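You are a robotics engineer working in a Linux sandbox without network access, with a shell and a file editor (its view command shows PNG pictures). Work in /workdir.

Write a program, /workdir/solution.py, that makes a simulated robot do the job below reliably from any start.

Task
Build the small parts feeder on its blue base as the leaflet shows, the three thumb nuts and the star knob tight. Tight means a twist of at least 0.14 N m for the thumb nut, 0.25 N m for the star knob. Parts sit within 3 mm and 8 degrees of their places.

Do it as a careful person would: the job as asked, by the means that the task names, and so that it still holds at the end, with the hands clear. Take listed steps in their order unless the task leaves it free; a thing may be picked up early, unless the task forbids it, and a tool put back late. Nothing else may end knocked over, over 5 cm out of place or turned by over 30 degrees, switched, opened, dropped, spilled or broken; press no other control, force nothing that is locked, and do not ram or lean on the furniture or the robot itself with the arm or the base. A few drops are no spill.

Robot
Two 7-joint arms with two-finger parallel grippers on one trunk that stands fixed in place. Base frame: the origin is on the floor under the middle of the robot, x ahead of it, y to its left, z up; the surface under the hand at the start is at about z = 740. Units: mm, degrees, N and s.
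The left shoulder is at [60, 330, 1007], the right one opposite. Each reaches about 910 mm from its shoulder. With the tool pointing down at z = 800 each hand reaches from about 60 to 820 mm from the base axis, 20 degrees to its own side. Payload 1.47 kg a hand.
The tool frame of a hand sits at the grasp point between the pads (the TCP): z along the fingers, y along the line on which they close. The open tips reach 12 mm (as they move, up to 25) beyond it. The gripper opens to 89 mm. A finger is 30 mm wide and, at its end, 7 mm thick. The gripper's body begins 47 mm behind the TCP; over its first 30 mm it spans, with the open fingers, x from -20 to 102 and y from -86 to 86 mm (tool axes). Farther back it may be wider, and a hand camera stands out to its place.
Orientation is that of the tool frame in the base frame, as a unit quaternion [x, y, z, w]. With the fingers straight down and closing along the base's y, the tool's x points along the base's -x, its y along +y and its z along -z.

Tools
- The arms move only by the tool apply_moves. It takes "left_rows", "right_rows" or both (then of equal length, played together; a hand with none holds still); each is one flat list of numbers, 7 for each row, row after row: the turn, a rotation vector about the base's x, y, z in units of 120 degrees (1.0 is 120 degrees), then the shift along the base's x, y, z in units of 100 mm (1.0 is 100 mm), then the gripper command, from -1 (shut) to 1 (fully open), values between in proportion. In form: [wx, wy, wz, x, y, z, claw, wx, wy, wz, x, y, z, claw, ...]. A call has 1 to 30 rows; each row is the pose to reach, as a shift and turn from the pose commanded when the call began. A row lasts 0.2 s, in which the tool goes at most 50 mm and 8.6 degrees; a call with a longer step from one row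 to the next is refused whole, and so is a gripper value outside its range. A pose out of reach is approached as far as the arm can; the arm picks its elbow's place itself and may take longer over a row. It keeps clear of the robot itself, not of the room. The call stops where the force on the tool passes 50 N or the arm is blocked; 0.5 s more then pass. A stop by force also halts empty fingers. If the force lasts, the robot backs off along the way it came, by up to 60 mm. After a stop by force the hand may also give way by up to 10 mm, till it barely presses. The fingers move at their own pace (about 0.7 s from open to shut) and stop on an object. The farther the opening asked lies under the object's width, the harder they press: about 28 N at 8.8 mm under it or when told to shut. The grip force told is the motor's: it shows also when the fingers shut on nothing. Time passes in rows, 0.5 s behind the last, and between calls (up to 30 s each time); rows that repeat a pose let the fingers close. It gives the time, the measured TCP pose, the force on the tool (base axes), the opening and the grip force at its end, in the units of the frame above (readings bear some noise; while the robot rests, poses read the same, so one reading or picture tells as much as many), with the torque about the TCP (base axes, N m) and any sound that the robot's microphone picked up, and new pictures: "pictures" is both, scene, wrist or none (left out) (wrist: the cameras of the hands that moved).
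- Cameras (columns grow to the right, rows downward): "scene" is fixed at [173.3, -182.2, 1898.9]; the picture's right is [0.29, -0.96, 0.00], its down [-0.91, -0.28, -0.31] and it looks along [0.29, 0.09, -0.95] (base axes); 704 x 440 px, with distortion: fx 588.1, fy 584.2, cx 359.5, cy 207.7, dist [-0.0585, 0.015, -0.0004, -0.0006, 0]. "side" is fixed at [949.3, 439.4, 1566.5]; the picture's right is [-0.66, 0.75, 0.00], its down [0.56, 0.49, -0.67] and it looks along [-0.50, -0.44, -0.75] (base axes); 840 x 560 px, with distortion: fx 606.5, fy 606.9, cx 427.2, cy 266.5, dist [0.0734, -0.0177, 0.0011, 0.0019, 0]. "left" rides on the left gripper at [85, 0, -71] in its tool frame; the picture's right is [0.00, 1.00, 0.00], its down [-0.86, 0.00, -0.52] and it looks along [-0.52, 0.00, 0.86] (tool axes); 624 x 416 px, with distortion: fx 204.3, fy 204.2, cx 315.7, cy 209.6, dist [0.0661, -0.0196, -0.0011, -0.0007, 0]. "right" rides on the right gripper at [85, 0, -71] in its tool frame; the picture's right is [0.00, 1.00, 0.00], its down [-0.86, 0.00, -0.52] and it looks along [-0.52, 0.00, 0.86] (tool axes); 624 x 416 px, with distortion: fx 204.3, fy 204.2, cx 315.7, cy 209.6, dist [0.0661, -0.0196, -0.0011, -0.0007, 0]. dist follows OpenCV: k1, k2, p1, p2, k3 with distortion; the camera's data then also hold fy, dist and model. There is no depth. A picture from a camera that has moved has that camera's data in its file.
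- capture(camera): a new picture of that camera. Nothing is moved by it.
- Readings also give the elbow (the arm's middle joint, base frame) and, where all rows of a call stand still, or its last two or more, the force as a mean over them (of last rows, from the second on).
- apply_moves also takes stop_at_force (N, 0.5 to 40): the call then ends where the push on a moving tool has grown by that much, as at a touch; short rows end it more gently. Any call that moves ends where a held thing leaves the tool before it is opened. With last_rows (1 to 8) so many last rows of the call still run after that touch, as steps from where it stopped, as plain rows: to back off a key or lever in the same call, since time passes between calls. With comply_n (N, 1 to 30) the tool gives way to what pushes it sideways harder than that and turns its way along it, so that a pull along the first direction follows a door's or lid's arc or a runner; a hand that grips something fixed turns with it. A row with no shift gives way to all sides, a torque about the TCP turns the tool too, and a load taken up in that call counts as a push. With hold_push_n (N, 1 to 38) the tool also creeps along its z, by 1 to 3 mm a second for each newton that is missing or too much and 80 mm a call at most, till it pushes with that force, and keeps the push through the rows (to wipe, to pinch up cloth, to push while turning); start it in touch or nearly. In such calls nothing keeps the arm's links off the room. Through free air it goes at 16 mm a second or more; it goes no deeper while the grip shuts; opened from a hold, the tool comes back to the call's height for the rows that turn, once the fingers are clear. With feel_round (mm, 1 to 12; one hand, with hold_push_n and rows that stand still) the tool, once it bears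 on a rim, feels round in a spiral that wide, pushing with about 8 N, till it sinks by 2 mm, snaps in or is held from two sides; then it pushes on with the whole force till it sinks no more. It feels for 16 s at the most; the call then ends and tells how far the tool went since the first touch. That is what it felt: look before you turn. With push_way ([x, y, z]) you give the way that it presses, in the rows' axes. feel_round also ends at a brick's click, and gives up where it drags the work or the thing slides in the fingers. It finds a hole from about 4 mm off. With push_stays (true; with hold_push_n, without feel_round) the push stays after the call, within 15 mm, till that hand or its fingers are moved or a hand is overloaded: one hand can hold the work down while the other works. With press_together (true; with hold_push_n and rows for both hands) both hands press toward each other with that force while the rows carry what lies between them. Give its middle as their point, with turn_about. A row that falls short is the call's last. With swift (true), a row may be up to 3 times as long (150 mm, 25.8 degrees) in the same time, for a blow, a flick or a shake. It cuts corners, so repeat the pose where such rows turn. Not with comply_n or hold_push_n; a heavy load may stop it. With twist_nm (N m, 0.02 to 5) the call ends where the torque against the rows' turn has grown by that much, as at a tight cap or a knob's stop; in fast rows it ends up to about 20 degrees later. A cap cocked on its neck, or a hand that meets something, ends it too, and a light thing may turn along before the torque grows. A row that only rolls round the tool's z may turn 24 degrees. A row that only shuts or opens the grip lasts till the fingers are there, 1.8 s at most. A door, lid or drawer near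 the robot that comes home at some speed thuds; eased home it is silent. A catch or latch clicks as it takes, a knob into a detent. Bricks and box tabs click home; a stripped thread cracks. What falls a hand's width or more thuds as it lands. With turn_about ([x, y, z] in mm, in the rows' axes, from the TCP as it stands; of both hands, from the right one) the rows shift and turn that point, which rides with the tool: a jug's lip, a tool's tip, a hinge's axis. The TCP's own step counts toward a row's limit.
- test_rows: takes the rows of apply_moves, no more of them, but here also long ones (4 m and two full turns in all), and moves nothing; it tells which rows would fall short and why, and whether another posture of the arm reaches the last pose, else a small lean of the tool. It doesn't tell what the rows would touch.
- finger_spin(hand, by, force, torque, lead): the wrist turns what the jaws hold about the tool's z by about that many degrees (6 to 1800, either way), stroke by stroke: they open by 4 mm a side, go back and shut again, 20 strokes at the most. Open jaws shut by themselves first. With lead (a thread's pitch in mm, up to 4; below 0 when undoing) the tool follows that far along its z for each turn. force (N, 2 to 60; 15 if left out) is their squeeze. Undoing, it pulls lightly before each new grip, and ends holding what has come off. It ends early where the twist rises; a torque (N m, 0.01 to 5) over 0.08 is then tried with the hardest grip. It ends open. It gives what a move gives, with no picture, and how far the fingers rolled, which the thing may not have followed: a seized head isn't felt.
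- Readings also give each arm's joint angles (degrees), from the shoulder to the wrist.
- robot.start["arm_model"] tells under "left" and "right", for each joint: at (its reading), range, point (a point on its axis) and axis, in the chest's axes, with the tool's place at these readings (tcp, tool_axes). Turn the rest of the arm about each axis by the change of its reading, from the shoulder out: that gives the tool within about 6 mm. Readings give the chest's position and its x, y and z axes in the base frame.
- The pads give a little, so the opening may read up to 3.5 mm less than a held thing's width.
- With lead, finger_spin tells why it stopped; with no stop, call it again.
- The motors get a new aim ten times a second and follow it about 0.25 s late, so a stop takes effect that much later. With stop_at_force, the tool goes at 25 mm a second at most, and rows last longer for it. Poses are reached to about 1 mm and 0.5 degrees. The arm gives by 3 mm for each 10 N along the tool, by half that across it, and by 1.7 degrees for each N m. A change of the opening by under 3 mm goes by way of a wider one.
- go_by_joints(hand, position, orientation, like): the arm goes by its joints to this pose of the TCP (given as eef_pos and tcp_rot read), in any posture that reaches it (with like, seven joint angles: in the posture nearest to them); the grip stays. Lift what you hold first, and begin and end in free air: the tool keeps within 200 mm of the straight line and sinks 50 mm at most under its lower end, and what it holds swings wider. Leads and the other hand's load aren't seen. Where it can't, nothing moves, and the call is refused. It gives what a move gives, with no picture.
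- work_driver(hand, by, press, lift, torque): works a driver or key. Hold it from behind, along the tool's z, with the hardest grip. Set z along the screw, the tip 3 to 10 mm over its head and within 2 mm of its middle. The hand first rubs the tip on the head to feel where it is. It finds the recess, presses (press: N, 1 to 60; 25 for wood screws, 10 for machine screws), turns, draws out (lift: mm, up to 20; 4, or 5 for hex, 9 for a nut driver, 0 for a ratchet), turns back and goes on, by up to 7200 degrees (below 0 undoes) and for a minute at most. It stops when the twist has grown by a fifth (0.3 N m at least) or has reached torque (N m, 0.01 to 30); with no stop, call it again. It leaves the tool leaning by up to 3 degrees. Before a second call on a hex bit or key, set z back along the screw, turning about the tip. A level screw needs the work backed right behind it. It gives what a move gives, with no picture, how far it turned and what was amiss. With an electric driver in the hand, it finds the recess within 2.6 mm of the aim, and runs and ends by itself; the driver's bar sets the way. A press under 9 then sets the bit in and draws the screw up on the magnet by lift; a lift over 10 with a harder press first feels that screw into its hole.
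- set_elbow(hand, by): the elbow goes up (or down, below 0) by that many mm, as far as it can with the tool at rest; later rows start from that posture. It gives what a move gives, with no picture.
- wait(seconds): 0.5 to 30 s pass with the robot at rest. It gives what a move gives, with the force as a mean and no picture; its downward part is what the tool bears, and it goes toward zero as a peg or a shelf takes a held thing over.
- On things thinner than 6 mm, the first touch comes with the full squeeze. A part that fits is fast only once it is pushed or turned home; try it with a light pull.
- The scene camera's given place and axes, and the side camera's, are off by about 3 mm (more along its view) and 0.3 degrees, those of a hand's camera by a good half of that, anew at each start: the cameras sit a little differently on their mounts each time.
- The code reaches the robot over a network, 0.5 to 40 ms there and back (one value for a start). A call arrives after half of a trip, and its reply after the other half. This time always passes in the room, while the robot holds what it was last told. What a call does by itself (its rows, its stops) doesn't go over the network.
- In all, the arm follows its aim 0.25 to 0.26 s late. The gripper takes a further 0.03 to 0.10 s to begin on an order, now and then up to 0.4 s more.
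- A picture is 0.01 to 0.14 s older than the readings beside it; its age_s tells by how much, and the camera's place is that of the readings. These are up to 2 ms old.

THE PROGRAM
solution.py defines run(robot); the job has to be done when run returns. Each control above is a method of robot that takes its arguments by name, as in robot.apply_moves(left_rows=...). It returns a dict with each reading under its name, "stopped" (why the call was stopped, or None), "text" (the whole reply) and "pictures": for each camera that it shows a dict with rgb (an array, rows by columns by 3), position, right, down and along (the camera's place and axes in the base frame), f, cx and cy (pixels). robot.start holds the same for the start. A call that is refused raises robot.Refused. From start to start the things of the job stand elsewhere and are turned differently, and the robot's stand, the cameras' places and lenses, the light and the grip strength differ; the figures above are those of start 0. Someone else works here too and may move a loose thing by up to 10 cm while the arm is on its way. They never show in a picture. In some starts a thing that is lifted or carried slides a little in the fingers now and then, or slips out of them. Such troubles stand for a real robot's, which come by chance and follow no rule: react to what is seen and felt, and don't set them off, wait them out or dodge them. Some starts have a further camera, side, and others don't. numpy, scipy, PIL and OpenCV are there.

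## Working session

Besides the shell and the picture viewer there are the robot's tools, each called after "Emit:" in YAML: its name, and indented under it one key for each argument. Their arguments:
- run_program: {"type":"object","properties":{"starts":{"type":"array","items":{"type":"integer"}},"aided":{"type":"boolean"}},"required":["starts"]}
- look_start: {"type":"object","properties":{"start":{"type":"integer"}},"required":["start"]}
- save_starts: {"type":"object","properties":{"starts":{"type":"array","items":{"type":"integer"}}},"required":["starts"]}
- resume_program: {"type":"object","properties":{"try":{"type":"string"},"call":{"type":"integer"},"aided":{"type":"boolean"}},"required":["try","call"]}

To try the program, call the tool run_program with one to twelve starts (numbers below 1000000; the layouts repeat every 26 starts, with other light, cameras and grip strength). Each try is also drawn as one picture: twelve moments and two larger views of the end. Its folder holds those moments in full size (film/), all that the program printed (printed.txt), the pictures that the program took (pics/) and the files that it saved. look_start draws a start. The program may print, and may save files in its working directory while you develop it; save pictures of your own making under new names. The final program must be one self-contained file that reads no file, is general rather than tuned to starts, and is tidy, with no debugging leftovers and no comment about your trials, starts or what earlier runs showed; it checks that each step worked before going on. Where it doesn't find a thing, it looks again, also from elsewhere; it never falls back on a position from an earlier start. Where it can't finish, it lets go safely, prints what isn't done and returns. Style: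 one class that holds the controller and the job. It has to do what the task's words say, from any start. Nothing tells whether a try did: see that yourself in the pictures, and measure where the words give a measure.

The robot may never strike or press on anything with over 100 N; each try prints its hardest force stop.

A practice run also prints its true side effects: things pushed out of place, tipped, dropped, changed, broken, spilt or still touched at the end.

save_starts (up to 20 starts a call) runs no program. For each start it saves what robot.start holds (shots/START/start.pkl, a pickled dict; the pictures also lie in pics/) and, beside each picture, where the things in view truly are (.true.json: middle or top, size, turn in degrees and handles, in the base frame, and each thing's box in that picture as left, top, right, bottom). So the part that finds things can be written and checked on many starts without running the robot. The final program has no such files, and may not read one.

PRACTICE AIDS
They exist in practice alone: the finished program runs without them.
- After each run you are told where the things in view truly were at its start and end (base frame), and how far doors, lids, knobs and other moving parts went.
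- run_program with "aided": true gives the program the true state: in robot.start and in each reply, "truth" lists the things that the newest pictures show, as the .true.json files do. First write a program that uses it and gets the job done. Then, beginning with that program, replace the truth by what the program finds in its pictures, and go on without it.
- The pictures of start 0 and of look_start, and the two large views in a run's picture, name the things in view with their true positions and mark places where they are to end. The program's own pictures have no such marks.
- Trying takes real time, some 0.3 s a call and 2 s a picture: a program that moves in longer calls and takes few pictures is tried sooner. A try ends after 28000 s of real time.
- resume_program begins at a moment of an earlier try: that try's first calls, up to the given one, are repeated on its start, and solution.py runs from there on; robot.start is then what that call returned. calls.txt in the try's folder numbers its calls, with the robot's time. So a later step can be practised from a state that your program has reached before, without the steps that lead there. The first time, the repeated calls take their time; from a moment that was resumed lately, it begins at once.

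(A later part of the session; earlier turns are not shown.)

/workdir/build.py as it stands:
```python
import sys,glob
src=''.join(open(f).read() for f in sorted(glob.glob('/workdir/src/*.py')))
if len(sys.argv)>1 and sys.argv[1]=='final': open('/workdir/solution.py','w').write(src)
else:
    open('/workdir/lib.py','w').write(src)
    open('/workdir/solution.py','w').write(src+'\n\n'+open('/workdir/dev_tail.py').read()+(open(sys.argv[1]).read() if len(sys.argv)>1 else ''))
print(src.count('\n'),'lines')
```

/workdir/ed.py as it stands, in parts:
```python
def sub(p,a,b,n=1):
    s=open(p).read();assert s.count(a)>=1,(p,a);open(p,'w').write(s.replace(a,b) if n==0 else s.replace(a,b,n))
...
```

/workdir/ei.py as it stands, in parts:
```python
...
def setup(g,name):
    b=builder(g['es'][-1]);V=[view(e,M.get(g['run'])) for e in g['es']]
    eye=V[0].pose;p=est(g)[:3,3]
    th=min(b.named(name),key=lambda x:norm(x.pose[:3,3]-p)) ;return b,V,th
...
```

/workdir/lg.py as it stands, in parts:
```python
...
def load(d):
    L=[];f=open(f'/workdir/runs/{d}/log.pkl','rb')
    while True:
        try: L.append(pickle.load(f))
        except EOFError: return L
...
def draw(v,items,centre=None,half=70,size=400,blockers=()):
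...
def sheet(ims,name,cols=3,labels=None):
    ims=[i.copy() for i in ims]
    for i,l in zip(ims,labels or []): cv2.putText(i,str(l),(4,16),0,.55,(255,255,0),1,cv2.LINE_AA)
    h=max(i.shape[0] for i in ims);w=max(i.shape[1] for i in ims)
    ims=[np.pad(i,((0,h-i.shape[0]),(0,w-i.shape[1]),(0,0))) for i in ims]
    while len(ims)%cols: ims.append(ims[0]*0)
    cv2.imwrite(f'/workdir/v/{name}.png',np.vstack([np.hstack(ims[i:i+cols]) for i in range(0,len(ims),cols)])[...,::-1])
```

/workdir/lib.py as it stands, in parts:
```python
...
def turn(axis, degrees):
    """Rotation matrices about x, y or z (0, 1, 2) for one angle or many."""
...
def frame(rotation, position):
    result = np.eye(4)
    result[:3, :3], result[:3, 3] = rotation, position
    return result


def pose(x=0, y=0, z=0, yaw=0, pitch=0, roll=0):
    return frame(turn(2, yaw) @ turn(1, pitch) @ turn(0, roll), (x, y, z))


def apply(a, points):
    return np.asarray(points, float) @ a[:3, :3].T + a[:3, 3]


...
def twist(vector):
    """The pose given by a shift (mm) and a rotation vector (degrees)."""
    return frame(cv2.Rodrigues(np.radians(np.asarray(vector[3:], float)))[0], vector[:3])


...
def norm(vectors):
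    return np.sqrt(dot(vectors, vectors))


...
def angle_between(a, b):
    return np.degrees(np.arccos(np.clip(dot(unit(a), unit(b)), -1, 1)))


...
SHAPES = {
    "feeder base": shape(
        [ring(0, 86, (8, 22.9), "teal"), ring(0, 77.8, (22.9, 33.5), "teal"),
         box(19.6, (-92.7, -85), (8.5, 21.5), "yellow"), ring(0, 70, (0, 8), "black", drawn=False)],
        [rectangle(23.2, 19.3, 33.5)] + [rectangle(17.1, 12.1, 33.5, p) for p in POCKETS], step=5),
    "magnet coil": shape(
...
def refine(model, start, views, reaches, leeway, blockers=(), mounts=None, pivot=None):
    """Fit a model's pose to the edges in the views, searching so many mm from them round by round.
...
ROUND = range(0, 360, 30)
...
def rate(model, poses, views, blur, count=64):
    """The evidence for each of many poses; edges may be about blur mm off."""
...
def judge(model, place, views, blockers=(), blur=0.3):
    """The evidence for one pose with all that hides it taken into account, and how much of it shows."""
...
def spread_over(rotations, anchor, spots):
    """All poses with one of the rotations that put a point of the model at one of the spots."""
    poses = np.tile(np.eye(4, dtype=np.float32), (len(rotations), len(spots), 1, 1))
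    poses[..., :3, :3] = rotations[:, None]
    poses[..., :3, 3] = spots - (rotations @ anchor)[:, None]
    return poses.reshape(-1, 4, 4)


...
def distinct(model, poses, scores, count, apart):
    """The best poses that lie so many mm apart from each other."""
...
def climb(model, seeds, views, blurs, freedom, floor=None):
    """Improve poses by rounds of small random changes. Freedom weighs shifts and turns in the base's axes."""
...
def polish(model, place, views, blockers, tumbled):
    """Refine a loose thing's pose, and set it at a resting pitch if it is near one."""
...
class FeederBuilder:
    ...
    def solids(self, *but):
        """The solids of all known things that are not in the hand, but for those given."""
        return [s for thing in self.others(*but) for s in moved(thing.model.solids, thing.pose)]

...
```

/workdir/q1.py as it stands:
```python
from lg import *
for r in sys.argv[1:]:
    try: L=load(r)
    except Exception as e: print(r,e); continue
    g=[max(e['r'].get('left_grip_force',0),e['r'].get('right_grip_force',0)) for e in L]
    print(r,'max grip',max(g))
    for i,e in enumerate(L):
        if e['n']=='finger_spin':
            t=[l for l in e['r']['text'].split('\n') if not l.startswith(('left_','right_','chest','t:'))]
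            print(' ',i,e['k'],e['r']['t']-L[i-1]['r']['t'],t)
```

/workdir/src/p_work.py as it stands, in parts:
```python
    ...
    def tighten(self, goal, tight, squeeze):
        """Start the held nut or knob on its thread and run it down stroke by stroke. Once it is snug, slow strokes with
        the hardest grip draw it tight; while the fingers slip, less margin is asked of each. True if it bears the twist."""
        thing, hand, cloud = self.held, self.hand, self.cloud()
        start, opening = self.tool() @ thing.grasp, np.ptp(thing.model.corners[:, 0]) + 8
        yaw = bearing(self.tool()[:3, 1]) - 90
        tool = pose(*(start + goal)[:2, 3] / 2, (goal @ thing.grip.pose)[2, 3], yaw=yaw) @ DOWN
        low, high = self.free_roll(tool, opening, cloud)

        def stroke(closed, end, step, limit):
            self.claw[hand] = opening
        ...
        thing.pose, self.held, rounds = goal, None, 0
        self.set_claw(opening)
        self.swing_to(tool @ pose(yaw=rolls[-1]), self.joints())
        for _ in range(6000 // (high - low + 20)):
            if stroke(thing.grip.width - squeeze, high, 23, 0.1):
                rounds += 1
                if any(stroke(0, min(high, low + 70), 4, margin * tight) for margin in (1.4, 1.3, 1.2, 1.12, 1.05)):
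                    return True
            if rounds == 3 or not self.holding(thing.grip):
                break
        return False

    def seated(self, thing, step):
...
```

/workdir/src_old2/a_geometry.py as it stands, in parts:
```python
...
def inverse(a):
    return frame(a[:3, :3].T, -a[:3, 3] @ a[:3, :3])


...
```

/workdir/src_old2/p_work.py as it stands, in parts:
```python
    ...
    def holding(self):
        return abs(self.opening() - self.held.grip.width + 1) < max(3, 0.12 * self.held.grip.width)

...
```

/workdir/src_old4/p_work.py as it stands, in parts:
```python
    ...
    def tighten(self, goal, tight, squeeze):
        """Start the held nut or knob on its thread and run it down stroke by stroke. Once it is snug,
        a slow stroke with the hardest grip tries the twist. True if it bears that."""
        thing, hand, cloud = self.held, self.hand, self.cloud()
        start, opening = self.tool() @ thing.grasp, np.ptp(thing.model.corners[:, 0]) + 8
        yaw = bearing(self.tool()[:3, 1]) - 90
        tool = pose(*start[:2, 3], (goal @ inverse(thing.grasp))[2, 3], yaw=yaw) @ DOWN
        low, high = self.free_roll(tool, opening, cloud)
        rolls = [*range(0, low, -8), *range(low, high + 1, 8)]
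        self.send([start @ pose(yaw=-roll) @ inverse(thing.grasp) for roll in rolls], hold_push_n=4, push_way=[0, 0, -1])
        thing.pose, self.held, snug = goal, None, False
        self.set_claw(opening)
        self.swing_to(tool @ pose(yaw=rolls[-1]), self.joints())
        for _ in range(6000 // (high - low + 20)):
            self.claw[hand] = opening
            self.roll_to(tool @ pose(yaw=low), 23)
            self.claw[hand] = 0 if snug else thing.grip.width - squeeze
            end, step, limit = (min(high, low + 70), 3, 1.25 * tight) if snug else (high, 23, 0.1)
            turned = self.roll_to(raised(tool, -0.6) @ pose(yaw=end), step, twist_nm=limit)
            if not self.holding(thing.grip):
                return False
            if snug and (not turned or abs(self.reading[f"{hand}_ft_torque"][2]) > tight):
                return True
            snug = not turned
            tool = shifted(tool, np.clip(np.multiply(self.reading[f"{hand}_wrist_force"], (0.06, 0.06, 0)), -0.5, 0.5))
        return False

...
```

```bash
cd /workdir && sed -i "s/,e\['r'\]\['t'\]-L\[i-1\]\['r'\]\['t'\],/,e['r']['t'],/; s/e\['k'\],/list(e['k'].values())[1:],/" q1.py && python3 q1.py 009_start1 011_start0 011_start12 011_start13 011_start14 011_start2 011_start4 011_start7 | cut -c1-420 | head -60
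```

```text
009_start1 max grip 25.9
  366 [1800, 15, 0.2, 1.0] 576.5 ['fingers rolled: 1090.0', 'strokes: 7']
  367 [1800, 15, 0.2, 1.0] 644.6 ['fingers rolled: 1090.0', 'strokes: 7']
  368 [1800, 15, 0.2, 1.0] 678.6 ['fingers rolled: 183.0', 'strokes: 4', 'stopped: it turns too hard, or the strokes slip, at about 0.18 N m']
  369 [1800, 15, 0.2, 1.0] 718.7 ['fingers rolled: 343.0', 'strokes: 5', 'stopped: it turns too hard, or the strokes slip, at about 0.18 N m']
  370 [1800, 15, 0.2, 1.0] 746.3 ['fingers rolled: 153.0', 'strokes: 4', 'stopped: it turns too hard, or the strokes slip, at about 0.18 N m']
  371 [1800, 15, 0.2, 1.0] 773.3 ['fingers rolled: 163.0', 'strokes: 4', 'stopped: it turns too hard, or the strokes slip, at about 0.19 N m']
  427 [1800, 15, 0.2, 1.0] 895.4 ['fingers rolled: 1090.0', 'strokes: 7']
  428 [1800, 15, 0.2, 1.0] 958.6 ['fingers rolled: 900.0', 'strokes: 6']
  429 [1800, 15, 0.2, 1.0] 1003.3 ['fingers rolled: 440.0', 'strokes: 5', 'stopped: it turns too hard, or the strokes slip, at about 0.18 N m']
  430 [1800, 15, 0.2, 1.0] 1043.6 ['fingers rolled: 120.0', 'strokes: 5', 'stopped: it turns too hard, or the strokes slip, at about 0.19 N m']
  431 [1800, 15, 0.2, 1.0] 1071.1 ['fingers rolled: 185.0', 'strokes: 4', 'stopped: it turns too hard, or the strokes slip, at about 0.17 N m']
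  432 [1800, 15, 0.2, 1.0] 1104.2 ['fingers rolled: 123.0', 'strokes: 4', 'stopped: it turns too hard, or the strokes slip, at about 0.17 N m']
  485 [1800, 15, 0.2, 1.0] 1182.3 ['fingers rolled: 129.0', 'strokes: 3', 'stopped: the twist at the wrist rose to the torque asked for']
011_start0 max grip 28.6
  362 [1800, 15, 0.203, 1.0] 568.4 ['fingers rolled: 1150.0', 'strokes: 7']
  363 [1800, 15, 0.203, 1.0] 634.7 ['fingers rolled: 821.0', 'strokes: 6']
  364 [1800, 15, 0.203, 1.0] 668.7 ['fingers rolled: 209.0', 'strokes: 4', 'stopped: the twist at the wrist rose to the torque asked for']
  611 [1800, 15, 0.203, 1.0] 1085.4 ['fingers rolled: 1060.0', 'strokes: 7']
  612 [1800, 15, 0.203, 1.0] 1152.3 ['fingers rolled: 1080.0', 'strokes: 7']
  613 [1800, 15, 0.203, 1.0] 1190.9 ['fingers rolled: 183.0', 'strokes: 4', 'stopped: the twist at the wrist rose to the torque asked for']
  929 [1800, 15, 0.203, 1.0] 1718.2 ['fingers rolled: 1210.0', 'strokes: 7']
  930 [1800, 15, 0.203, 1.0] 1801.1 ['fingers rolled: 959.0', 'strokes: 9', 'stopped: the twist at the wrist rose to the torque asked for']
011_start12 max grip 28.4
  306 [1800, 15, 0.203, 1.0] 491.9 ['fingers rolled: 1180.0', 'strokes: 8']
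  307 [1800, 15, 0.203, 1.0] 561.4 ['fingers rolled: 911.0', 'strokes: 7']
  308 [1800, 15, 0.203, 1.0] 585.0 ['fingers rolled: 84.0', 'strokes: 3', 'stopped: it turns too hard, or the strokes slip, at about 0.20 N m']
  347 [1800, 15, 0.203, 1.0] 687.5 ['fingers rolled: 1110.0', 'strokes: 7']
  348 [1800, 15, 0.203, 1.0] 755.6 ['fingers rolled: 1070.0', 'strokes: 7']
  349 [1800, 15, 0.203, 1.0] 774.5 ['fingers rolled: 2.0', 'strokes: 2', 'stopped: the twist at the wrist rose to the torque asked for']
  391 [1800, 15, 0.203, 1.0] 882.7 ['fingers rolled: 1200.0', 'strokes: 7']
  392 [1800, 15, 0.203, 1.0] 948.1 ['fingers rolled: 640.0', 'strokes: 8']
  393 [1800, 15, 0.203, 1.0] 1024.5 ['fingers rolled: 336.0', 'strokes: 9', 'stopped: the twist at the wrist rose to the torque asked for']
011_start13 max grip 26.8
  414 [1800, 15, 0.203, 1.0] 645.9 ['fingers rolled: 1160.0', 'strokes: 7']
  415 [1800, 15, 0.203, 1.0] 729.6 ['fingers rolled: 1031.0', 'strokes: 9', 'stopped: the twist at the wrist rose to the torque asked for']
  487 [1800, 15, 0.203, 1.0] 890.3 ['fingers rolled: 1120.0', 'strokes: 7']
  488 [1800, 15, 0.203, 1.0] 958.4 ['fingers rolled: 1080.0', 'strokes: 7']
  489 [1800, 15, 0.203, 1.0] 1023.1 ['fingers rolled: 720.0', 'strokes: 7']
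  490 [1800, 15, 0.203, 1.0] 1089.0 ['fingers rolled: 900.0', 'strokes: 6']
  491 [1800, 15, 0.203, 1.0] 1156.9 ['fingers rolled: 900.0', 'strokes: 6']
  492 [1800, 15, 0.203, 1.0] 1193.9 ['fingers rolled: 184.0', 'strokes: 4', 'stopped: it turns too hard, or the strokes slip, at about 0.19 N m']
  658 [1800, 15, 0.203, 1.0] 1490.0 ['fingers rolled: 1100.0', 'strokes: 7']
  659 [1800, 15, 0.203, 1.0] 1555.7 ['fingers rolled: 1080.0', 'strokes: 7']
  660 [1800, 15, 0.203, 1.0] 1624.3 ['fingers rolled: 391.0', 'strokes: 7']
  661 [1800, 15, 0.203, 1.0] 1683.3 ['fingers rolled: 300.0', 'strokes: 5']
  662 [1800, 15, 0.203, 1.0] 1718.2 ['fingers rolled: 183.0', 'strokes: 4', 'stopped: the twist at the wrist rose to the torque asked for']
011_start14 max grip 28.8
  393 [1800, 15, 0.203, 1.0] 624.0 ['fingers rolled: 1270.0', 'strokes: 8']
  394 [1800, 15, 0.203, 1.0] 690.5 ['fingers rolled: 804.0', 'strokes: 7']
  395 [1800, 15, 0.203, 1.0] 709.5 ['fingers rolled: 74.0', 'strokes: 3', 'stopped: the twist at the wrist rose to the torque asked for']
  436 [1800, 15, 0.203, 1.0] 826.8 ['fingers rolled: 1200.0', 'strokes: 7']
  437 [1800, 15, 0.203, 1.0] 885.9 ['fingers rolled: 900.0', 'strokes: 6']
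  438 [1800, 15, 0.203, 1.0] 932.6 ['fingers rolled: 231.0', 'strokes: 6', 'stopped: the twist at the wrist rose to the torque asked for']
  477 [1800, 15, 0.203, 1.0] 1048.2 ['fingers rolled: 1010.0', 'strokes: 7']
  478 [1800, 15, 0.203, 1.0] 1113.4 ['fingers rolled: 703.0', 'strokes: 7']
  479 [1800, 15, 0.203, 1.0] 1179.1 ['fingers rolled: 181.0', 'strokes: 5']
  480 [1800, 15, 0.203, 1.0] 1232.3 ['fingers rolled: 344.0', 'strokes: 6', 'stopped: the twist at the wrist rose to the torque asked for']
011_start2 max grip 28.8
  307 [1800, 15, 0.203, 1.0] 480.0 ['fingers rolled: 1210.0', 'strokes: 8']
```

```bash
cd /workdir && python3 - <<'E'
from ed import *
sub('src/p_work.py','''        the hardest grip draw it tight; while the fingers slip, less margin is asked of each. True if it bears the twist."""''','''        the hardest grip draw it tight; while the fingers slip, less margin is asked of each. True if it came to a stop."""''')
sub('src/p_work.py','''            if rounds == 3 or not self.holding(thing.grip):
                break
        return False
''','''            if not self.holding(thing.grip):
                break
            if rounds == 3:
                print(f"The {thing.name} is as tight as the fingers can turn it; they slip at about the twist asked for.")
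                return True
        return False
''')
E
cat y4.py; cat z3.py; cat ed.py; cat short.py; sed -n 40,80p lg.py
```

```text
from ei import *
name='feeder bowl';m=SHAPES[name];G=pickle.load(open('v/close_bowl.pkl','rb'));ims=[];lab=[]
for k in map(int,sys.argv[1:]):
    g=G[k];b,V,th=setup(g,name);o=b.solids(th)
    T=[t for e in g['es'] for t in e['r'].get('truth') or [] if t['name'].endswith(name)][0]
    b.lose(th,pose(*b.base.pose[:2,3],930,yaw=-88));c0=time.process_time()
    P,q=find_at(m,apply(th.pose,anchor_of(m)),V,o,th.pose);c1=time.process_time()-c0
    C=[]
    for d in ROUND:
        Rm=turn(2,d)@turn(1,T['tilt'])@turn(2,T['yaw']-d);Q=polish(m,frame(Rm,T['centre']-Rm@m.centre),V,o,True);C.append((judge(m,Q,V,o),Q))
    j,Q=max(C,key=lambda c:c[0][0])
    print(k,brief(th.pose),'found',brief(P),f'q{q:.2f} {c1:.1f}s',judge(m,P,V,o),'true',brief(Q),j,T['tilt'])
    for v in V[:2]: ims.append(draw(v,[(m,P),(m,Q)],P[:3,3]+(0,0,25),150,400));lab.append(k)
sheet(ims,'s',4,lab)
# drops and slides
from lg import *
for run in sys.argv[1:]:
    L=load(run);T=open(f'runs/{run}/trace.txt').read().split('\n');pick=None
    for l in T:
        if ' pick ' in l and 'True' in l: pick=l
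        if ' lose ' in l:
            i=int(l.split()[1][1:]);e=L[i-1];h=e['k'].get('hand') or ('left' if 'left_rows' in e['k'] else 'right');r=e['r'];name=l.split('lose ')[1].split('[')[0]
            after=[(x['centre'],x['tilt']) for e2 in L[i:i+8] if e2['n']=='capture' for x in e2['r'].get('truth') or [] if x['name'].endswith(name) and norm(np.array(x['centre'][:2])-r[h+'_eef_pos'][:2])<130][:1]
            print(run,i,name,e['n'][:5],'dt %.1f'%(r['t']-float(pick.split()[0])),r[h+'_eef_pos'],'o',r[h+'_opening'],str(r['stopped'])[:70],'thud' in r['text'],after)
    del L
def sub(p,a,b,n=1):
    s=open(p).read();assert s.count(a)>=1,(p,a);open(p,'w').write(s.replace(a,b) if n==0 else s.replace(a,b,n))
def between(p,a,b,new):
    s=open(p).read();i=s.index(a);j=s.index(b,i) if b else len(s);open(p,'w').write(s[:i]+new+s[j:])
STEPS[:] = [s for i, s in enumerate(STEPS) if i not in (0, 6, 7, 8)]
    return out
def sheet(ims,name,cols=3,labels=None):
    ims=[i.copy() for i in ims]
    for i,l in zip(ims,labels or []): cv2.putText(i,str(l),(4,16),0,.55,(255,255,0),1,cv2.LINE_AA)
    h=max(i.shape[0] for i in ims);w=max(i.shape[1] for i in ims)
    ims=[np.pad(i,((0,h-i.shape[0]),(0,w-i.shape[1]),(0,0))) for i in ims]
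    while len(ims)%cols: ims.append(ims[0]*0)
    cv2.imwrite(f'/workdir/v/{name}.png',np.vstack([np.hstack(ims[i:i+cols]) for i in range(0,len(ims),cols)])[...,::-1])
```

```bash
cd /workdir && sed -n 1,149p src/a_geometry.py; sed -n 85,166p src/c_camera.py
```

```text
"""Builds the small parts feeder with two arms.

Every part is a small solid model whose pose is found by matching its edges and colours in
several pictures. Grasps and paths are checked against those models, parts that lie wrongly
are stood up on a free spot first, and every step is looked at before the next one begins.
Units are mm, degrees and N; poses are 4 x 4 matrices in the base frame.
"""
import functools
import itertools
from types import SimpleNamespace as Record

import cv2
import numpy as np
from numpy.linalg import inv as inverse
from scipy.spatial import cKDTree
from scipy.spatial.transform import Rotation

# ---------------------------------------------------------------- poses and solids


def turn(axis, degrees):
    """Rotation matrices about x, y or z (0, 1, 2) for one angle or many."""
    angle = np.radians(degrees)
    i, j = (axis + 1) % 3, (axis + 2) % 3
    matrix = np.zeros(np.shape(angle) + (3, 3))
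    matrix[..., axis, axis] = 1
    matrix[..., i, i] = matrix[..., j, j] = np.cos(angle)
    matrix[..., j, i] = np.sin(angle)
    matrix[..., i, j] = -np.sin(angle)
    return matrix


def frame(rotation, position):
    result = np.eye(4)
    result[:3, :3], result[:3, 3] = rotation, position
    return result


def pose(x=0, y=0, z=0, yaw=0, pitch=0, roll=0):
    return frame(turn(2, yaw) @ turn(1, pitch) @ turn(0, roll), (x, y, z))


def apply(a, points):
    return np.asarray(points, float) @ a[:3, :3].T + a[:3, 3]


def shifted(a, shift):
    return frame(a[:3, :3], a[:3, 3] + shift)


def raised(a, height):
    return shifted(a, (0, 0, height))


def twist(vector):
    """The pose given by a shift (mm) and a rotation vector (degrees)."""
    return frame(cv2.Rodrigues(np.radians(np.asarray(vector[3:], float)))[0], vector[:3])


def difference(a, b):
    """The shift and the rotation vector, in base axes, that take pose b to pose a."""
    spin = Rotation.from_matrix(a[:3, :3] @ b[:3, :3].T).as_rotvec(degrees=True)
    return np.r_[a[:3, 3] - b[:3, 3], spin]


def dot(a, b):
    return np.einsum("...i,...i", a, b)


def norm(vectors):
    return np.sqrt(dot(vectors, vectors))


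def unit(vectors):
    return vectors / (norm(vectors)[..., None] + 1e-12)


def wrap(degrees):
    return (degrees + 180) % 360 - 180


def bearing(vector):
    return np.degrees(np.arctan2(vector[1], vector[0]))


def angle_between(a, b):
    return np.degrees(np.arccos(np.clip(dot(unit(a), unit(b)), -1, 1)))


def lean(a):
    """How far the pose's z is from pointing up."""
    return np.degrees(np.arccos(np.clip(a[2, 2], -1, 1)))


def swing(a, b):
    """The shortest rotation that takes direction a to direction b."""
    return Rotation.align_vectors([b], [a])[0].as_matrix()


def solid(kind, size, material, place, drawn):
    return Record(kind=kind, size=np.array(size, float), material=material, place=place, back=inverse(place),
                  reach=norm(size if kind == "box" else size[1:3]) + 1, drawn=drawn)


def moved(solids, place):
    return [solid(s.kind, s.size, s.material, place @ s.place, s.drawn) for s in solids]


def box(x, y, z, material, place=pose(), drawn=True):
    """A box with the given spans; a single number stands for a span about zero."""
    spans = np.array([(-s, s) if np.isscalar(s) else sorted(s) for s in (x, y, z)], float)
    return solid("box", np.diff(spans)[:, 0] / 2, material, place @ pose(*spans.mean(1)), drawn)


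def ring(inner, outer, z, material, place=pose(), top=None, drawn=True):
    """A tube about z, or a cone if its outer radius at the top differs."""
    size = (inner, outer, (z[1] - z[0]) / 2, top or outer)
    return solid("ring", size, material, place @ pose(z=np.mean(z)), drawn)


def rectangle(x, y, z, place=pose()):
    return apply(place, [(-x, -y, z), (x, -y, z), (x, y, z), (-x, y, z), (-x, -y, z)])


def polygon(radius, z, corners=0, place=pose()):
    """A closed line round z: a regular polygon, or a circle if no corner count is given."""
    angle = np.linspace(0, 2 * np.pi, (corners or int(12 + radius)) + 1)
    return apply(place, np.c_[radius * np.sin(angle), radius * np.cos(angle), z + 0 * angle])


def distance(solids, points):
    """Signed distance from each point to the nearest of the solids."""
    nearest, points = np.full(len(points), np.inf), np.transpose(points)
    for s in solids:
        p = s.back[:3, :3] @ points + s.back[:3, 3:]
        if s.kind == "box":
            over = np.abs(p) - s.size[:, None]
        else:
            inner, outer, half, top = s.size
            r = np.sqrt(p[0] ** 2 + p[1] ** 2)
            wall = r - outer - (top - outer) * np.clip(p[2] / half / 2 + 0.5, 0, 1)
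            over = np.array([np.maximum(wall, inner - r) if inner else wall, np.abs(p[2]) - half])
        nearest = np.minimum(nearest, np.sqrt((np.maximum(over, 0) ** 2).sum(0)) + np.minimum(over.max(0), 0))
    return nearest


def near_line(solids, points, eye):
    """Those of the solids that come close to the lines from the points to an eye."""
    if len(solids) == 0 or len(points) == 0:
    bins = [np.clip((np.arcsinh(feature / fine) - low) / (high - low) * int(count), 0, int(count) - 1).astype(np.uint16)
            for feature, fine, low, high, count in zip((green, red - green, blue - green), FINE_COLOUR, *COLOUR_SPAN, BINS)]
    view.bins = (1 + (bins[0] * int(BINS[1]) + bins[1]) * int(BINS[2]) + bins[2]) * view.free
    light = sum(cv2.split(smooth)) / 3
    level = cv2.blur(light, (9, 9))[..., None] + 0.2
    dx, dy = (cv2.Sobel(smooth, -1, i, 1 - i, scale=1 / 8) / level for i in (1, 0))
    cosine, sine = (dot(dx, dx) - dot(dy, dy)) / 3, dot(dx, dy) * 2 / 3
    strength = np.sqrt(cv2.magnitude(cosine, sine)) + 1e-6
    crisp = (strength - cv2.blur(cv2.erode(strength, np.ones((5, 5))), (5, 5))).clip(0) ** 2
    gain = view.free * crisp / (crisp + FAINT_EDGE ** 2) / cv2.dilate(strength, np.ones((3, 3))) ** 2
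    view.dx, view.dy, field = ((part * STORED).astype(np.int16) for part in (dx, dy, cv2.merge([cosine * gain, sine * gain])))
    view.fields, view.light, view.rgb = {0: field}, (120 * light).clip(0, 255).astype(np.uint8) * view.free, None
    return view


def edge_field(view, columns, rows, blur):
    """At pixels: edge strength times the cosine and sine of twice its direction, spread over about blur pixels."""
    sigma = 0 if blur < 0.85 else 2 ** round(np.log2(blur))
    shrink = max(sigma, 1)
    if sigma not in view.fields:
        field = cv2.GaussianBlur(view.fields[0].astype(np.float32), (0, 0), sigma)[::shrink, ::shrink] * (1 + sigma ** 2) ** 0.5
        view.fields[sigma] = (field / np.maximum(norm(field)[..., None] / (0.6 * STORED), 1)).astype(np.int16)
    return sample(view.fields[sigma], columns / shrink, rows / shrink, cv2.INTER_LINEAR) * np.float32(1 / STORED)


def find_edges(view, points, directions, reach):
    """For points on a model's edges: the picture's normal there, the way along it to the
    nearest edge that runs alike, and how sure that is. Reach is in pixels."""
    pixels = np.array(project(view, points)[:2])
    tangent = unit((np.array(project(view, points + directions)[:2]) - pixels).T).T
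    normal = np.array([-tangent[1], tangent[0]])
    offsets = np.linspace(-2 * reach - 1, 2 * reach + 1, 8 + 2 * round(2.5 * reach))
    probes = (pixels[..., None] + normal[..., None] * offsets).astype(np.float32)
    dx, dy = (sample(image, *probes, cv2.INTER_CUBIC if reach < 2 else cv2.INTER_LINEAR) for image in (view.dx, view.dy))
    across, along = (norm(dx * x + dy * y) for x, y in np.float32([normal, tangent])[..., None, None] / STORED)
    left, middle, right = across[:, :-2], across[:, 1:-1], across[:, 2:]
    peak = (middle >= left) & (middle > right)
    fine = offsets[1:-1] + (offsets[1] - offsets[0]) * peak * (right - left) / (2 * np.maximum(2 * middle - left - right, 1e-9))
    strength = np.maximum(middle - 2 * along[:, 1:-1], 0) * peak * sample(view.free, *probes)[:, 1:-1]
    weight = strength / (strength + 3 * FAINT_EDGE) * np.exp(-0.5 * (fine / reach) ** 2)
    best = np.arange(len(points)), weight.argmax(1)
    return normal.T, fine[best], weight[best]


def refine(model, start, views, reaches, leeway, blockers=(), mounts=None, pivot=None):
    """Fit a model's pose to the edges in the views, searching so many mm from them round by round.
    Leeway is how far it is expected to lie from the start (mm and degrees in the axes of the
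    pivot, by default its centre). Given the cameras' mounts, it corrects these as well."""
    cameras = sorted({view.camera for view in views}) if mounts else []
    prior = 1 / np.r_[leeway, [2, 2, 4, 0.25, 0.25, 0.25] * len(cameras)] ** 2
    pivot, total = pose(*model.centre) if pivot is None else pivot, np.zeros(len(prior))
    for round_, reach in enumerate(reaches):
        place = start @ pivot @ twist(total[:6]) @ inverse(pivot)
        if round_ % 3 == 0:
            shown = [seen_edges(model, apply(inverse(place), view.pose[:3, 3]), blockers, place) for view in views]
        normal_matrix, pull = np.diag(prior), -prior * total
        for view, edges in zip(views, shown):
            stride = 1 + len(edges) // 250 * int(reach > 1)
            edges = edges[::stride]
            points = apply(place, edges[:, :3])
            local = apply(inverse(view.pose), points)
            depth = np.maximum(local[:, 2:], 20)
            scale = view.focal / depth.mean() if len(depth) else 1
            pixels = np.clip(reach * scale, 0.7, 6)
            normal, miss, weight = find_edges(view, points, edges[:, 3:6] @ place[:3, :3].T, pixels)
            slope = np.c_[normal, -dot(normal, local[:, :2]) / depth[:, 0]] * view.focal / depth
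            own = slope @ view.pose[:3, :3].T @ (place @ pivot)[:3, :3]
            jacobian = np.zeros((len(points), len(prior)))
            jacobian[:, :6] = np.c_[own, np.radians(np.cross(apply(inverse(pivot), edges[:, :3]), own))]
            if cameras:
                first = 6 + 6 * cameras.index(view.camera)
                jacobian[:, first:first + 6] = -np.c_[slope, np.radians(np.cross(local, slope))]
            weight = weight * stride * np.minimum(edges[:, 6] * scale / 3, 1) / (1 + (2 * miss / pixels) ** 2)
            normal_matrix += jacobian.T @ (jacobian * weight[:, None])
            pull += jacobian.T @ (miss * weight)
        total += np.linalg.solve(normal_matrix, pull)
        for view in views if cameras else ():
            first = 6 + 6 * cameras.index(view.camera)
            view.pose = view.given @ mounts[view.camera] @ twist(total[first:first + 6])
    for camera, change in zip(cameras, total[6:].reshape(-1, 6)):
        mounts[camera] = mounts[camera] @ twist(change)
    return start @ pivot @ twist(total[:6]) @ inverse(pivot)
```

```bash
cd /workdir && export OMP_NUM_THREADS=1 OPENBLAS_NUM_THREADS=1 && python3 build.py && cat ei.py && (timeout 500 python3 y4.py 14 15 17 19 22 24) ; cat mock.py
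```

```text
1986 lines
# evaluate close inspection on logged groups: ei.py name [indices]
from ba import *
M=pickle.load(open('v/mounts.pkl','rb'))
def setup(g,name):
    b=builder(g['es'][-1]);V=[view(e,M.get(g['run'])) for e in g['es']]
    eye=V[0].pose;p=est(g)[:3,3]
    th=min(b.named(name),key=lambda x:norm(x.pose[:3,3]-p)) ;return b,V,th
def error(name,P,t):
    m=SHAPES[name];c=apply(P,m.centre)-t['centre'];dy=0
    yaw=t['yaw']+180*(name in LUGS)
    if t['tilt']<20 and m.period: dy=(bearing(P[:,0])-yaw+m.period/2)%m.period-m.period/2
    return c,lean(P)-t['tilt'],dy
if __name__=='__main__':
  for name in sys.argv[1].split(','):
    name=next(n for n in SHAPES if n.endswith(name));m=SHAPES[name]
    G=pickle.load(open(f'v/close_{name.split()[1]}.pkl','rb'));good=[];c0=time.process_time();Q=[]
    for k,g in enumerate(G):
        if len(sys.argv)>2 and str(k) not in sys.argv[2:]: continue
        if name in('spring pack','magnet coil') and 'start19' in g['run'] and k%6 and len(sys.argv)==2: continue
        b,V,th=setup(g,name)
        if th.pose[2,3]>800 and name=='thumb nut' and 'start4' in g['run']: continue
        P,q=find_at(m,apply(th.pose,anchor_of(m)),V,b.solids(th),th.pose)
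        T=[t for e in g['es'] for t in e['r'].get('truth') or [] if t['name'].endswith(name)]
        t=min(T,key=lambda t:norm(apply(P,m.centre)-t['centre']));c,dt,dy=error(name,P,t)
        if norm(c)>2.5 or abs(dt)>4 or abs(dy)>3 or len(sys.argv)>2: print('  ',k,g['run'][4:],f'q{q:.2f}',brief(P),c.round(1),'truth t',t['tilt'],'y',t['yaw'],'from',round(norm(apply(th.pose,m.centre)-t['centre'])))
        else: good.append([*c,dt,dy]);Q.append(q)
    if good: print(name,len(good),'mean',np.mean(good,0),'sd',np.std(good,0),'q',np.percentile(Q,[0,10,50]),f'{(time.process_time()-c0)/len(G):.1f}s')
14 [506.1 -27.1 864.0 y-88.0 t0.0] found [515.9 -26.9 864.7 y-86.3 t0.1] q0.75 3.0s [2.75 3.07] true [513.2 -26.8 869.7 y-88.0 t10.9] [4.6  3.25] 11
15 [506.1 -27.1 864.0 y-88.0 t0.0] found [517.2 -25.8 864.3 y-88.3 t0.1] q0.65 2.5s [3.3  4.33] true [513.2 -26.8 869.8 y-88.1 t11.0] [6.42 4.46] 11
17 [506.1 -27.1 864.0 y-88.0 t0.0] found [496.9 -27.7 863.7 y-79.3 t0.2] q0.69 2.2s [2.56 3.13] true [497.2 -28.0 870.1 y-80.7 t11.7] [4.86 3.46] 12
19 [506.1 -27.1 864.0 y-88.0 t0.0] found [503.3 -36.9 863.7 y141.9 t0.2] q0.66 2.0s [2.38 3.02] true [503.4 -32.9 869.8 y-81.5 t9.6] [4.05 3.21] 9
22 [506.1 -27.1 864.0 y-88.0 t0.0] found [505.5 -26.5 866.8 y-86.0 t0.4] q1.08 2.1s [3.81 3.05] true [505.3 -27.3 868.0 y-86.1 t0.2] [4.73 3.11] 0
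24 [506.1 -27.1 864.0 y-88.0 t0.0] found [501.7 -18.9 863.5 y21.9 t0.1] q0.68 1.9s [2.39 2.91] true [502.9 -19.9 870.2 y-98.4 t10.6] [4.6  3.18] 11
# kinematic mock: exercises control flow and planning with perfect vision.  python3 mock.py START...
import sys,pickle,time,traceback,os
src=open('/workdir/solution.py').read()
os.makedirs('/tmp/mock',exist_ok=True)
G={'__name__':'sol'};exec(compile(src,'solution.py','exec'),G);globals().update({k:v for k,v in G.items() if not k.startswith('__')})
class Ref(Exception): pass
class Mock:
    Refused=Ref
    def __init__(s):
        s.T={h:PARK[h].copy() for h in HANDS};s.q={h:posture(h,PARK[h]) for h in HANDS};s.o=dict.fromkeys(HANDS,89.);s.t=0;s.n=0
        s.start=dict(s.rep(),pictures=dict.fromkeys(HANDS+('scene',)))
    def rep(s,why=None):
        r=dict(t=s.t,stopped=why,text='');s.n+=1
        for h in HANDS: r.update({h+'_eef_pos':s.T[h][:3,3].round(1).tolist(),h+'_tcp_rot':Rotation.from_matrix(s.T[h][:3,:3]).as_quat(),h+'_joint angles':s.q[h],h+'_opening':s.o[h],h+'_wrist_force':[0,0,0],h+'_ft_torque':[0,0,0],h+'_grip_force':0})
        return r
    def apply_moves(s,left_rows=None,right_rows=None,**k):
        h='left' if left_rows else 'right';R=np.reshape(left_rows or right_rows,(-1,7));T0=s.T[h];prev=T0
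        assert len(R)<=30 and np.abs(R[:,6]).max()<=1
        for r in R:
            T=frame(Rotation.from_rotvec(r[:3]*120,degrees=True).as_matrix()@T0[:3,:3],T0[:3,3]+r[3:6]*100)
            d=difference(T,prev);assert norm(d[:3])<=50 and norm(d[3:])<=(24 if norm(d[:3])<1e-6 else 8.6),d
            s.t+=max(.2,norm(d[:3])/25*('stop_at_force' in k));prev=T
        s.T[h]=T;s.t+=.5;Q=postures(h,T)
        if len(Q): s.q[h]=Q[(np.abs(Q-s.q[h]).max(1)+10*strain(Q)).argmin()]
        else: print('   unreachable row',brief(T))
        s.o[h]=(R[-1,6]+1)/2*89
        if s.o[h]<CUR.get('w',0)-3: s.o[h]=CUR['w']
        if 'twist_nm' in k:
            s.k=getattr(s,'k',0)+1
            if s.k%5>2: return s.rep('twist')
        return s.rep()
    def go_by_joints(s,hand,position,orientation,like):
        s.T[hand]=frame(Rotation.from_quat(orientation).as_matrix(),position);s.t+=np.abs(s.q[hand]-like).max()/52+1;s.q[hand]=np.array(like);return s.rep()
    def finger_spin(s,hand,**k):
        s.t+=150;s.o[hand]+=8;return s.rep('the twist at the wrist rose to the torque asked for')
    def wait(s,seconds): s.t+=seconds;return s.rep()
    def __getattr__(s,n): raise AttributeError(n)
def settled(t,P):
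    P=P.copy();tl=lean(P)
    if P[2,3]<TABLE+60 and not CUR['b'].on_feeder(Record(pose=P,model=t.model)):
        want=0 if tl<30 else 90 if tl<150 else 180
        if abs(tl-want)>1 and t.name in('thumb nut','centre cone','star knob') or tl<30: P=pose(*P[:3,3])@frame(swing(P[:3,2],unit(P[:3,2]*(1,1,0)) if want==90 else (0,0,1-want/90))@P[:3,:3],(0,0,0))
        P=raised(P,TABLE-lowest(t.model,P))
    return P
F=FeederBuilder
def picture(b,cam): return Record(pose=b.tool(cam if cam in HANDS else None)@HAND_CAMERA,covers=[],camera=cam)
F.picture=picture;G['develop']=lambda v,t:v
G['refine']=lambda m,st,*a,**k:st
G['judge']=lambda *a,**k:np.array([1.,1.])
G['polish']=lambda m,p,*a:p
G['rate']=lambda m,p,*a:np.zeros(len(p))
G['likeliest']=lambda m,p,*a:(p[0],1.5)
def find_at(m,spot,views,others,last=None):
    t=min((t for t in CUR['b'].things if t.model is m),key=lambda t:norm(apply(t.pose,anchor_of(m))-spot));return t.pose,1.5
G['find_at']=find_at
_pick=F.pick
def pick(b,t,m): CUR['w']=m.grip.width;return _pick(b,t,m)
F.pick=pick
_sd=F.set_down
def set_down(b,*m):
    t=b.held;r=_sd(b,*m)
    if r: t.pose=settled(t,t.pose)
    return r
F.set_down=set_down
G['flush']=lambda:None
for s in map(int,sys.argv[1:]):
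    TRACE.clear();b=CUR['b']=F(Mock());t0=time.process_time()
    for n,P,q in pickle.load(open(f'/workdir/v/found{s}.pkl','rb')): b.things.append(new_thing(n,P,q))
    b.base=b.things[0];w=b.named('holders')[0].pose[:2,3];b.area=w+[(-80,-405),(600,765)];b.tints=dict.fromkeys(b.mounts);b.survey=lambda:None
    for st in STEPS[:int(os.environ.get('STEP',0))]:
        t=next(t for t in b.loose() if t.name==st.name);t.pose=b.named(st.carrier)[0].pose@st.seat;t.step=st
    if os.environ.get('HOOK'): exec(open(os.environ['HOOK']).read())
    try: b.build()
    except Exception: print(traceback.format_exc()[-500:])
    open(f'/tmp/mock/{s}.txt','w').write('\n'.join(TRACE)+'\n')
    print(s,'t',round(b.robot.t),'calls',b.robot.n,'cpu',round(time.process_time()-t0),'rests',sum('set_down' in l for l in TRACE),'failed',sum('FAILED' in l for l in TRACE),'open',len(b.open_steps()),flush=True)
```

```bash
cd /workdir && export OMP_NUM_THREADS=1 OPENBLAS_NUM_THREADS=1 && free -m | head -2 && cat > y8.py <<'E'
from ei import *
name='feeder bowl';m=SHAPES[name];G=pickle.load(open('v/close_bowl.pkl','rb'));ims=[];lab=[]
for k in map(int,sys.argv[1:]):
    g=G[k];b,V,th=setup(g,name);o=b.solids(th)
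    T=[t for e in g['es'] for t in e['r'].get('truth') or [] if t['name'].endswith(name)][0]
    C=[]
    for d in ROUND:
        Rm=turn(2,d)@turn(1,T['tilt'])@turn(2,T['yaw']-d);Q=polish(m,frame(Rm,T['centre']-Rm@m.centre),V,o,True);C.append((judge(m,Q,V,o),Q))
    j,Q=max(C,key=lambda c:c[0][0])
    rng=np.random.default_rng(0)
    N=4000;P=np.array([twist(np.r_[rng.uniform(-25,25,3),rng.normal(size=2)*12,0]) for _ in range(N)])
    P=pose(*Q[:3,3])@P@np.array([pose(yaw=a) for a in rng.uniform(0,360,N)])
    out=[]
    for blur in (6,4,2.5,1.5):
        s=rate(m,P,V,blur,64);t=rate(m,np.array([Q@pose(yaw=a) for a in (0,50,100,170,250)]),V,blur,64)
        out.append(f'b{blur} true {t.round(2)} rnd {np.percentile(s,[50,99,100]).round(2)}')
    print(k,len(V),'\n  '+'\n  '.join(out))
    for v in V[:3]: ims.append(draw(v,[(m,Q)],Q[:3,3]+(0,0,25),150,400));lab.append(k)
sheet(ims,'s',3,lab)
E
python3 y8.py 14 19 24
```

```text
               total        used        free      shared  buff/cache   available
Mem:            3984         349        3028          13         841        3635
14 3 
  b6 true [3.88 3.42 3.13 3.27 3.02] rnd [1.99 3.23 3.61]
  b4 true [3.88 3.42 3.13 3.27 3.02] rnd [1.99 3.23 3.61]
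  b2.5 true [3.97 3.25 3.03 3.19 2.95] rnd [1.77 2.91 3.29]
  b1.5 true [3.94 3.12 2.89 3.07 2.79] rnd [1.56 2.54 3.01]
19 2 
  b6 true [3.73 3.02 3.11 3.29 2.96] rnd [2.05 3.28 3.54]
  b4 true [3.81 3.04 3.17 3.21 3.06] rnd [1.78 3.02 3.33]
  b2.5 true [3.81 3.04 3.17 3.21 3.06] rnd [1.78 3.02 3.33]
  b1.5 true [3.71 2.97 3.1  3.08 2.9 ] rnd [1.56 2.73 3.1 ]
24 2 
  b6 true [3.8  3.28 3.34 3.56 3.28] rnd [1.91 3.29 3.72]
  b4 true [3.96 3.28 3.47 3.47 3.34] rnd [1.65 3.01 3.65]
  b2.5 true [4.01 3.21 3.4  3.33 3.17] rnd [1.45 2.7  3.28]
  b1.5 true [4.01 3.21 3.4  3.33 3.17] rnd [1.45 2.7  3.28]
```

View /workdir/v/s.png

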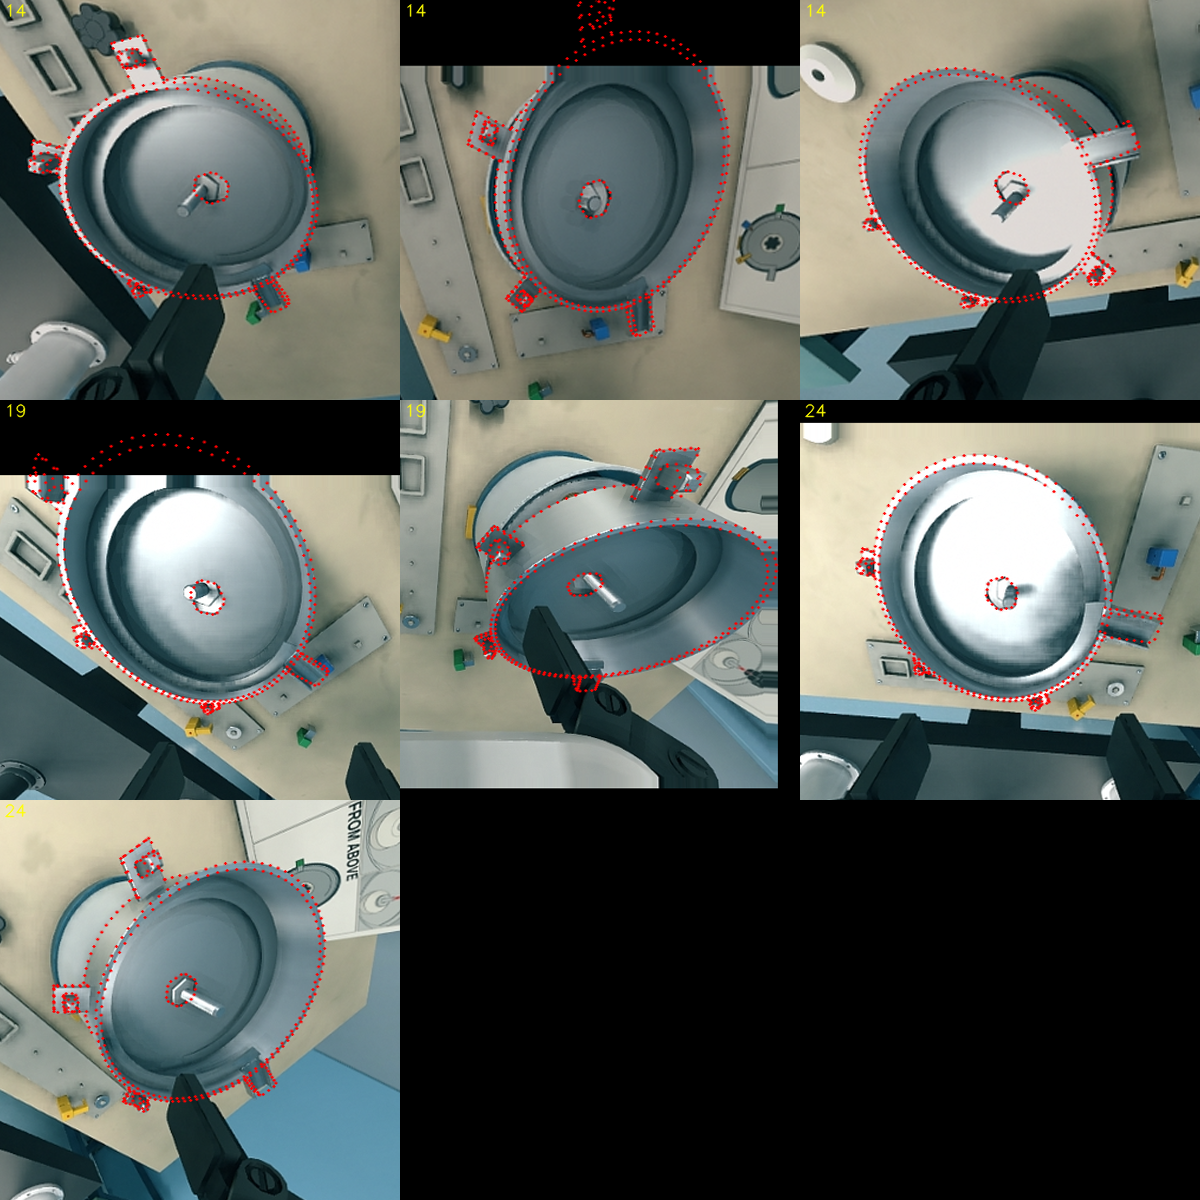

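```bash
cd /workdir && export OMP_NUM_THREADS=1 OPENBLAS_NUM_THREADS=1 && ls v/close_* && cat > y9.py <<'E'
from ei import *
import lib
def leaning(model,last,views,others,N,K,blurs,top,first):
    random=np.random.default_rng(0)
    spins=random.normal(size=(N,3))*(13,13,12)
    poses=spread_over(Rotation.from_rotvec(spins,degrees=True).as_matrix()@last[:3,:3],model.centre,apply(last,model.centre)[None])
    poses[:,:3,3]+=random.uniform(-1,1,(N,3))*(35,35,22)
    seeds=distinct(model,poses,rate(model,poses,views,first),K,12)
    seeds,scores=climb(model,seeds,views,blurs,(1,1,1,1,1,1))
    L=(8,8,8,15,15,0.01 if model.period==0 else 15)
    return [refine(model,s,views,(6,4,3,2,1.5,1),L,others) for s in distinct(model,seeds,scores,top,5)]
cases=[]
for name,idx in (('feeder bowl',(14,19,24,0,3,6)),('drive cover',range(0,12,2)),('drive plate',range(0,12,2))):
    m=SHAPES[name];G=pickle.load(open(f'v/close_{name.split()[1]}.pkl','rb'))
    for k in idx:
        g=G[k];b,V,th=setup(g,name);o=b.solids(th)
        T=[t for e in g['es'] for t in e['r'].get('truth') or [] if t['name'].endswith(name)][0];C=[]
        for d in ROUND if T['tilt']>3 else [0]:
            Rm=turn(2,d)@turn(1,T['tilt'])@turn(2,T['yaw']-d);Q=polish(m,frame(Rm,T['centre']-Rm@m.centre),V,o,True);C.append((judge(m,Q,V,o),Q))
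        j,Q=max(C,key=lambda c:c[0][0]);cases.append((name,k,m,V,o,Q,j))
for cfg in eval(sys.argv[1]):
    rng=np.random.default_rng(1);out=[];c0=time.process_time()
    for name,k,m,V,o,Q,j in cases:
        s=''
        for _ in range(2):
            C=pose(*apply(Q,m.centre));last=C@twist(np.r_[rng.uniform(-25,25,2),rng.uniform(-15,15),rng.uniform(-15,15,2),rng.uniform(-25,25)])@inverse(C)@Q
            P=max(leaning(m,last,V,o,*cfg),key=lambda P:judge(m,P,V,o)[0])
            ok=norm(apply(P,m.centre)-apply(Q,m.centre))<3 and angle_between(P[:3,2],Q[:3,2])<2
            s+='.' if ok else 'x' if judge(m,P,V,o)[0]<j[0] else 'B'
        out.append(s)
    print(cfg,' '.join(out),f'{(time.process_time()-c0)/len(cases)/2:.1f}s',flush=True)
E
timeout 560 python3 y9.py "[(20000,40,(5,4,3,2,1.5),8,4),(20000,60,(3,2,1.5),20,2.5)]"
```

```text
v/close_bowl.pkl
v/close_coil.pkl
v/close_cone.pkl
v/close_cover.pkl
v/close_jet.pkl
v/close_nut.pkl
v/close_pack.pkl
v/close_plate.pkl
v/close_washer.pklTraceback (most recent call last):
  File "/workdir/y9.py", line 16, in <module>
    g=G[k];b,V,th=setup(g,name);o=b.solids(th)
      ~^^^
IndexError: list index out of range
```

```bash
cd /workdir && export OMP_NUM_THREADS=1 OPENBLAS_NUM_THREADS=1 && sed -i 's/    for k in idx:/    for k in [k for k in idx if k<len(G)]:/' y9.py && timeout 560 python3 y9.py "[(20000,40,(5,4,3,2,1.5),8,4),(20000,60,(3,2,1.5),20,2.5)]"
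```

```text
(20000, 40, (5, 4, 3, 2, 1.5), 8, 4) .. .. .. x. .. x. .. .. .. .. .. .. .. .. .. .. .. 1.2s
(20000, 60, (3, 2, 1.5), 20, 2.5) .x .. .x x. .. .. .. .. .. .. .. .. .. .. .. .. .. 2.0s
```

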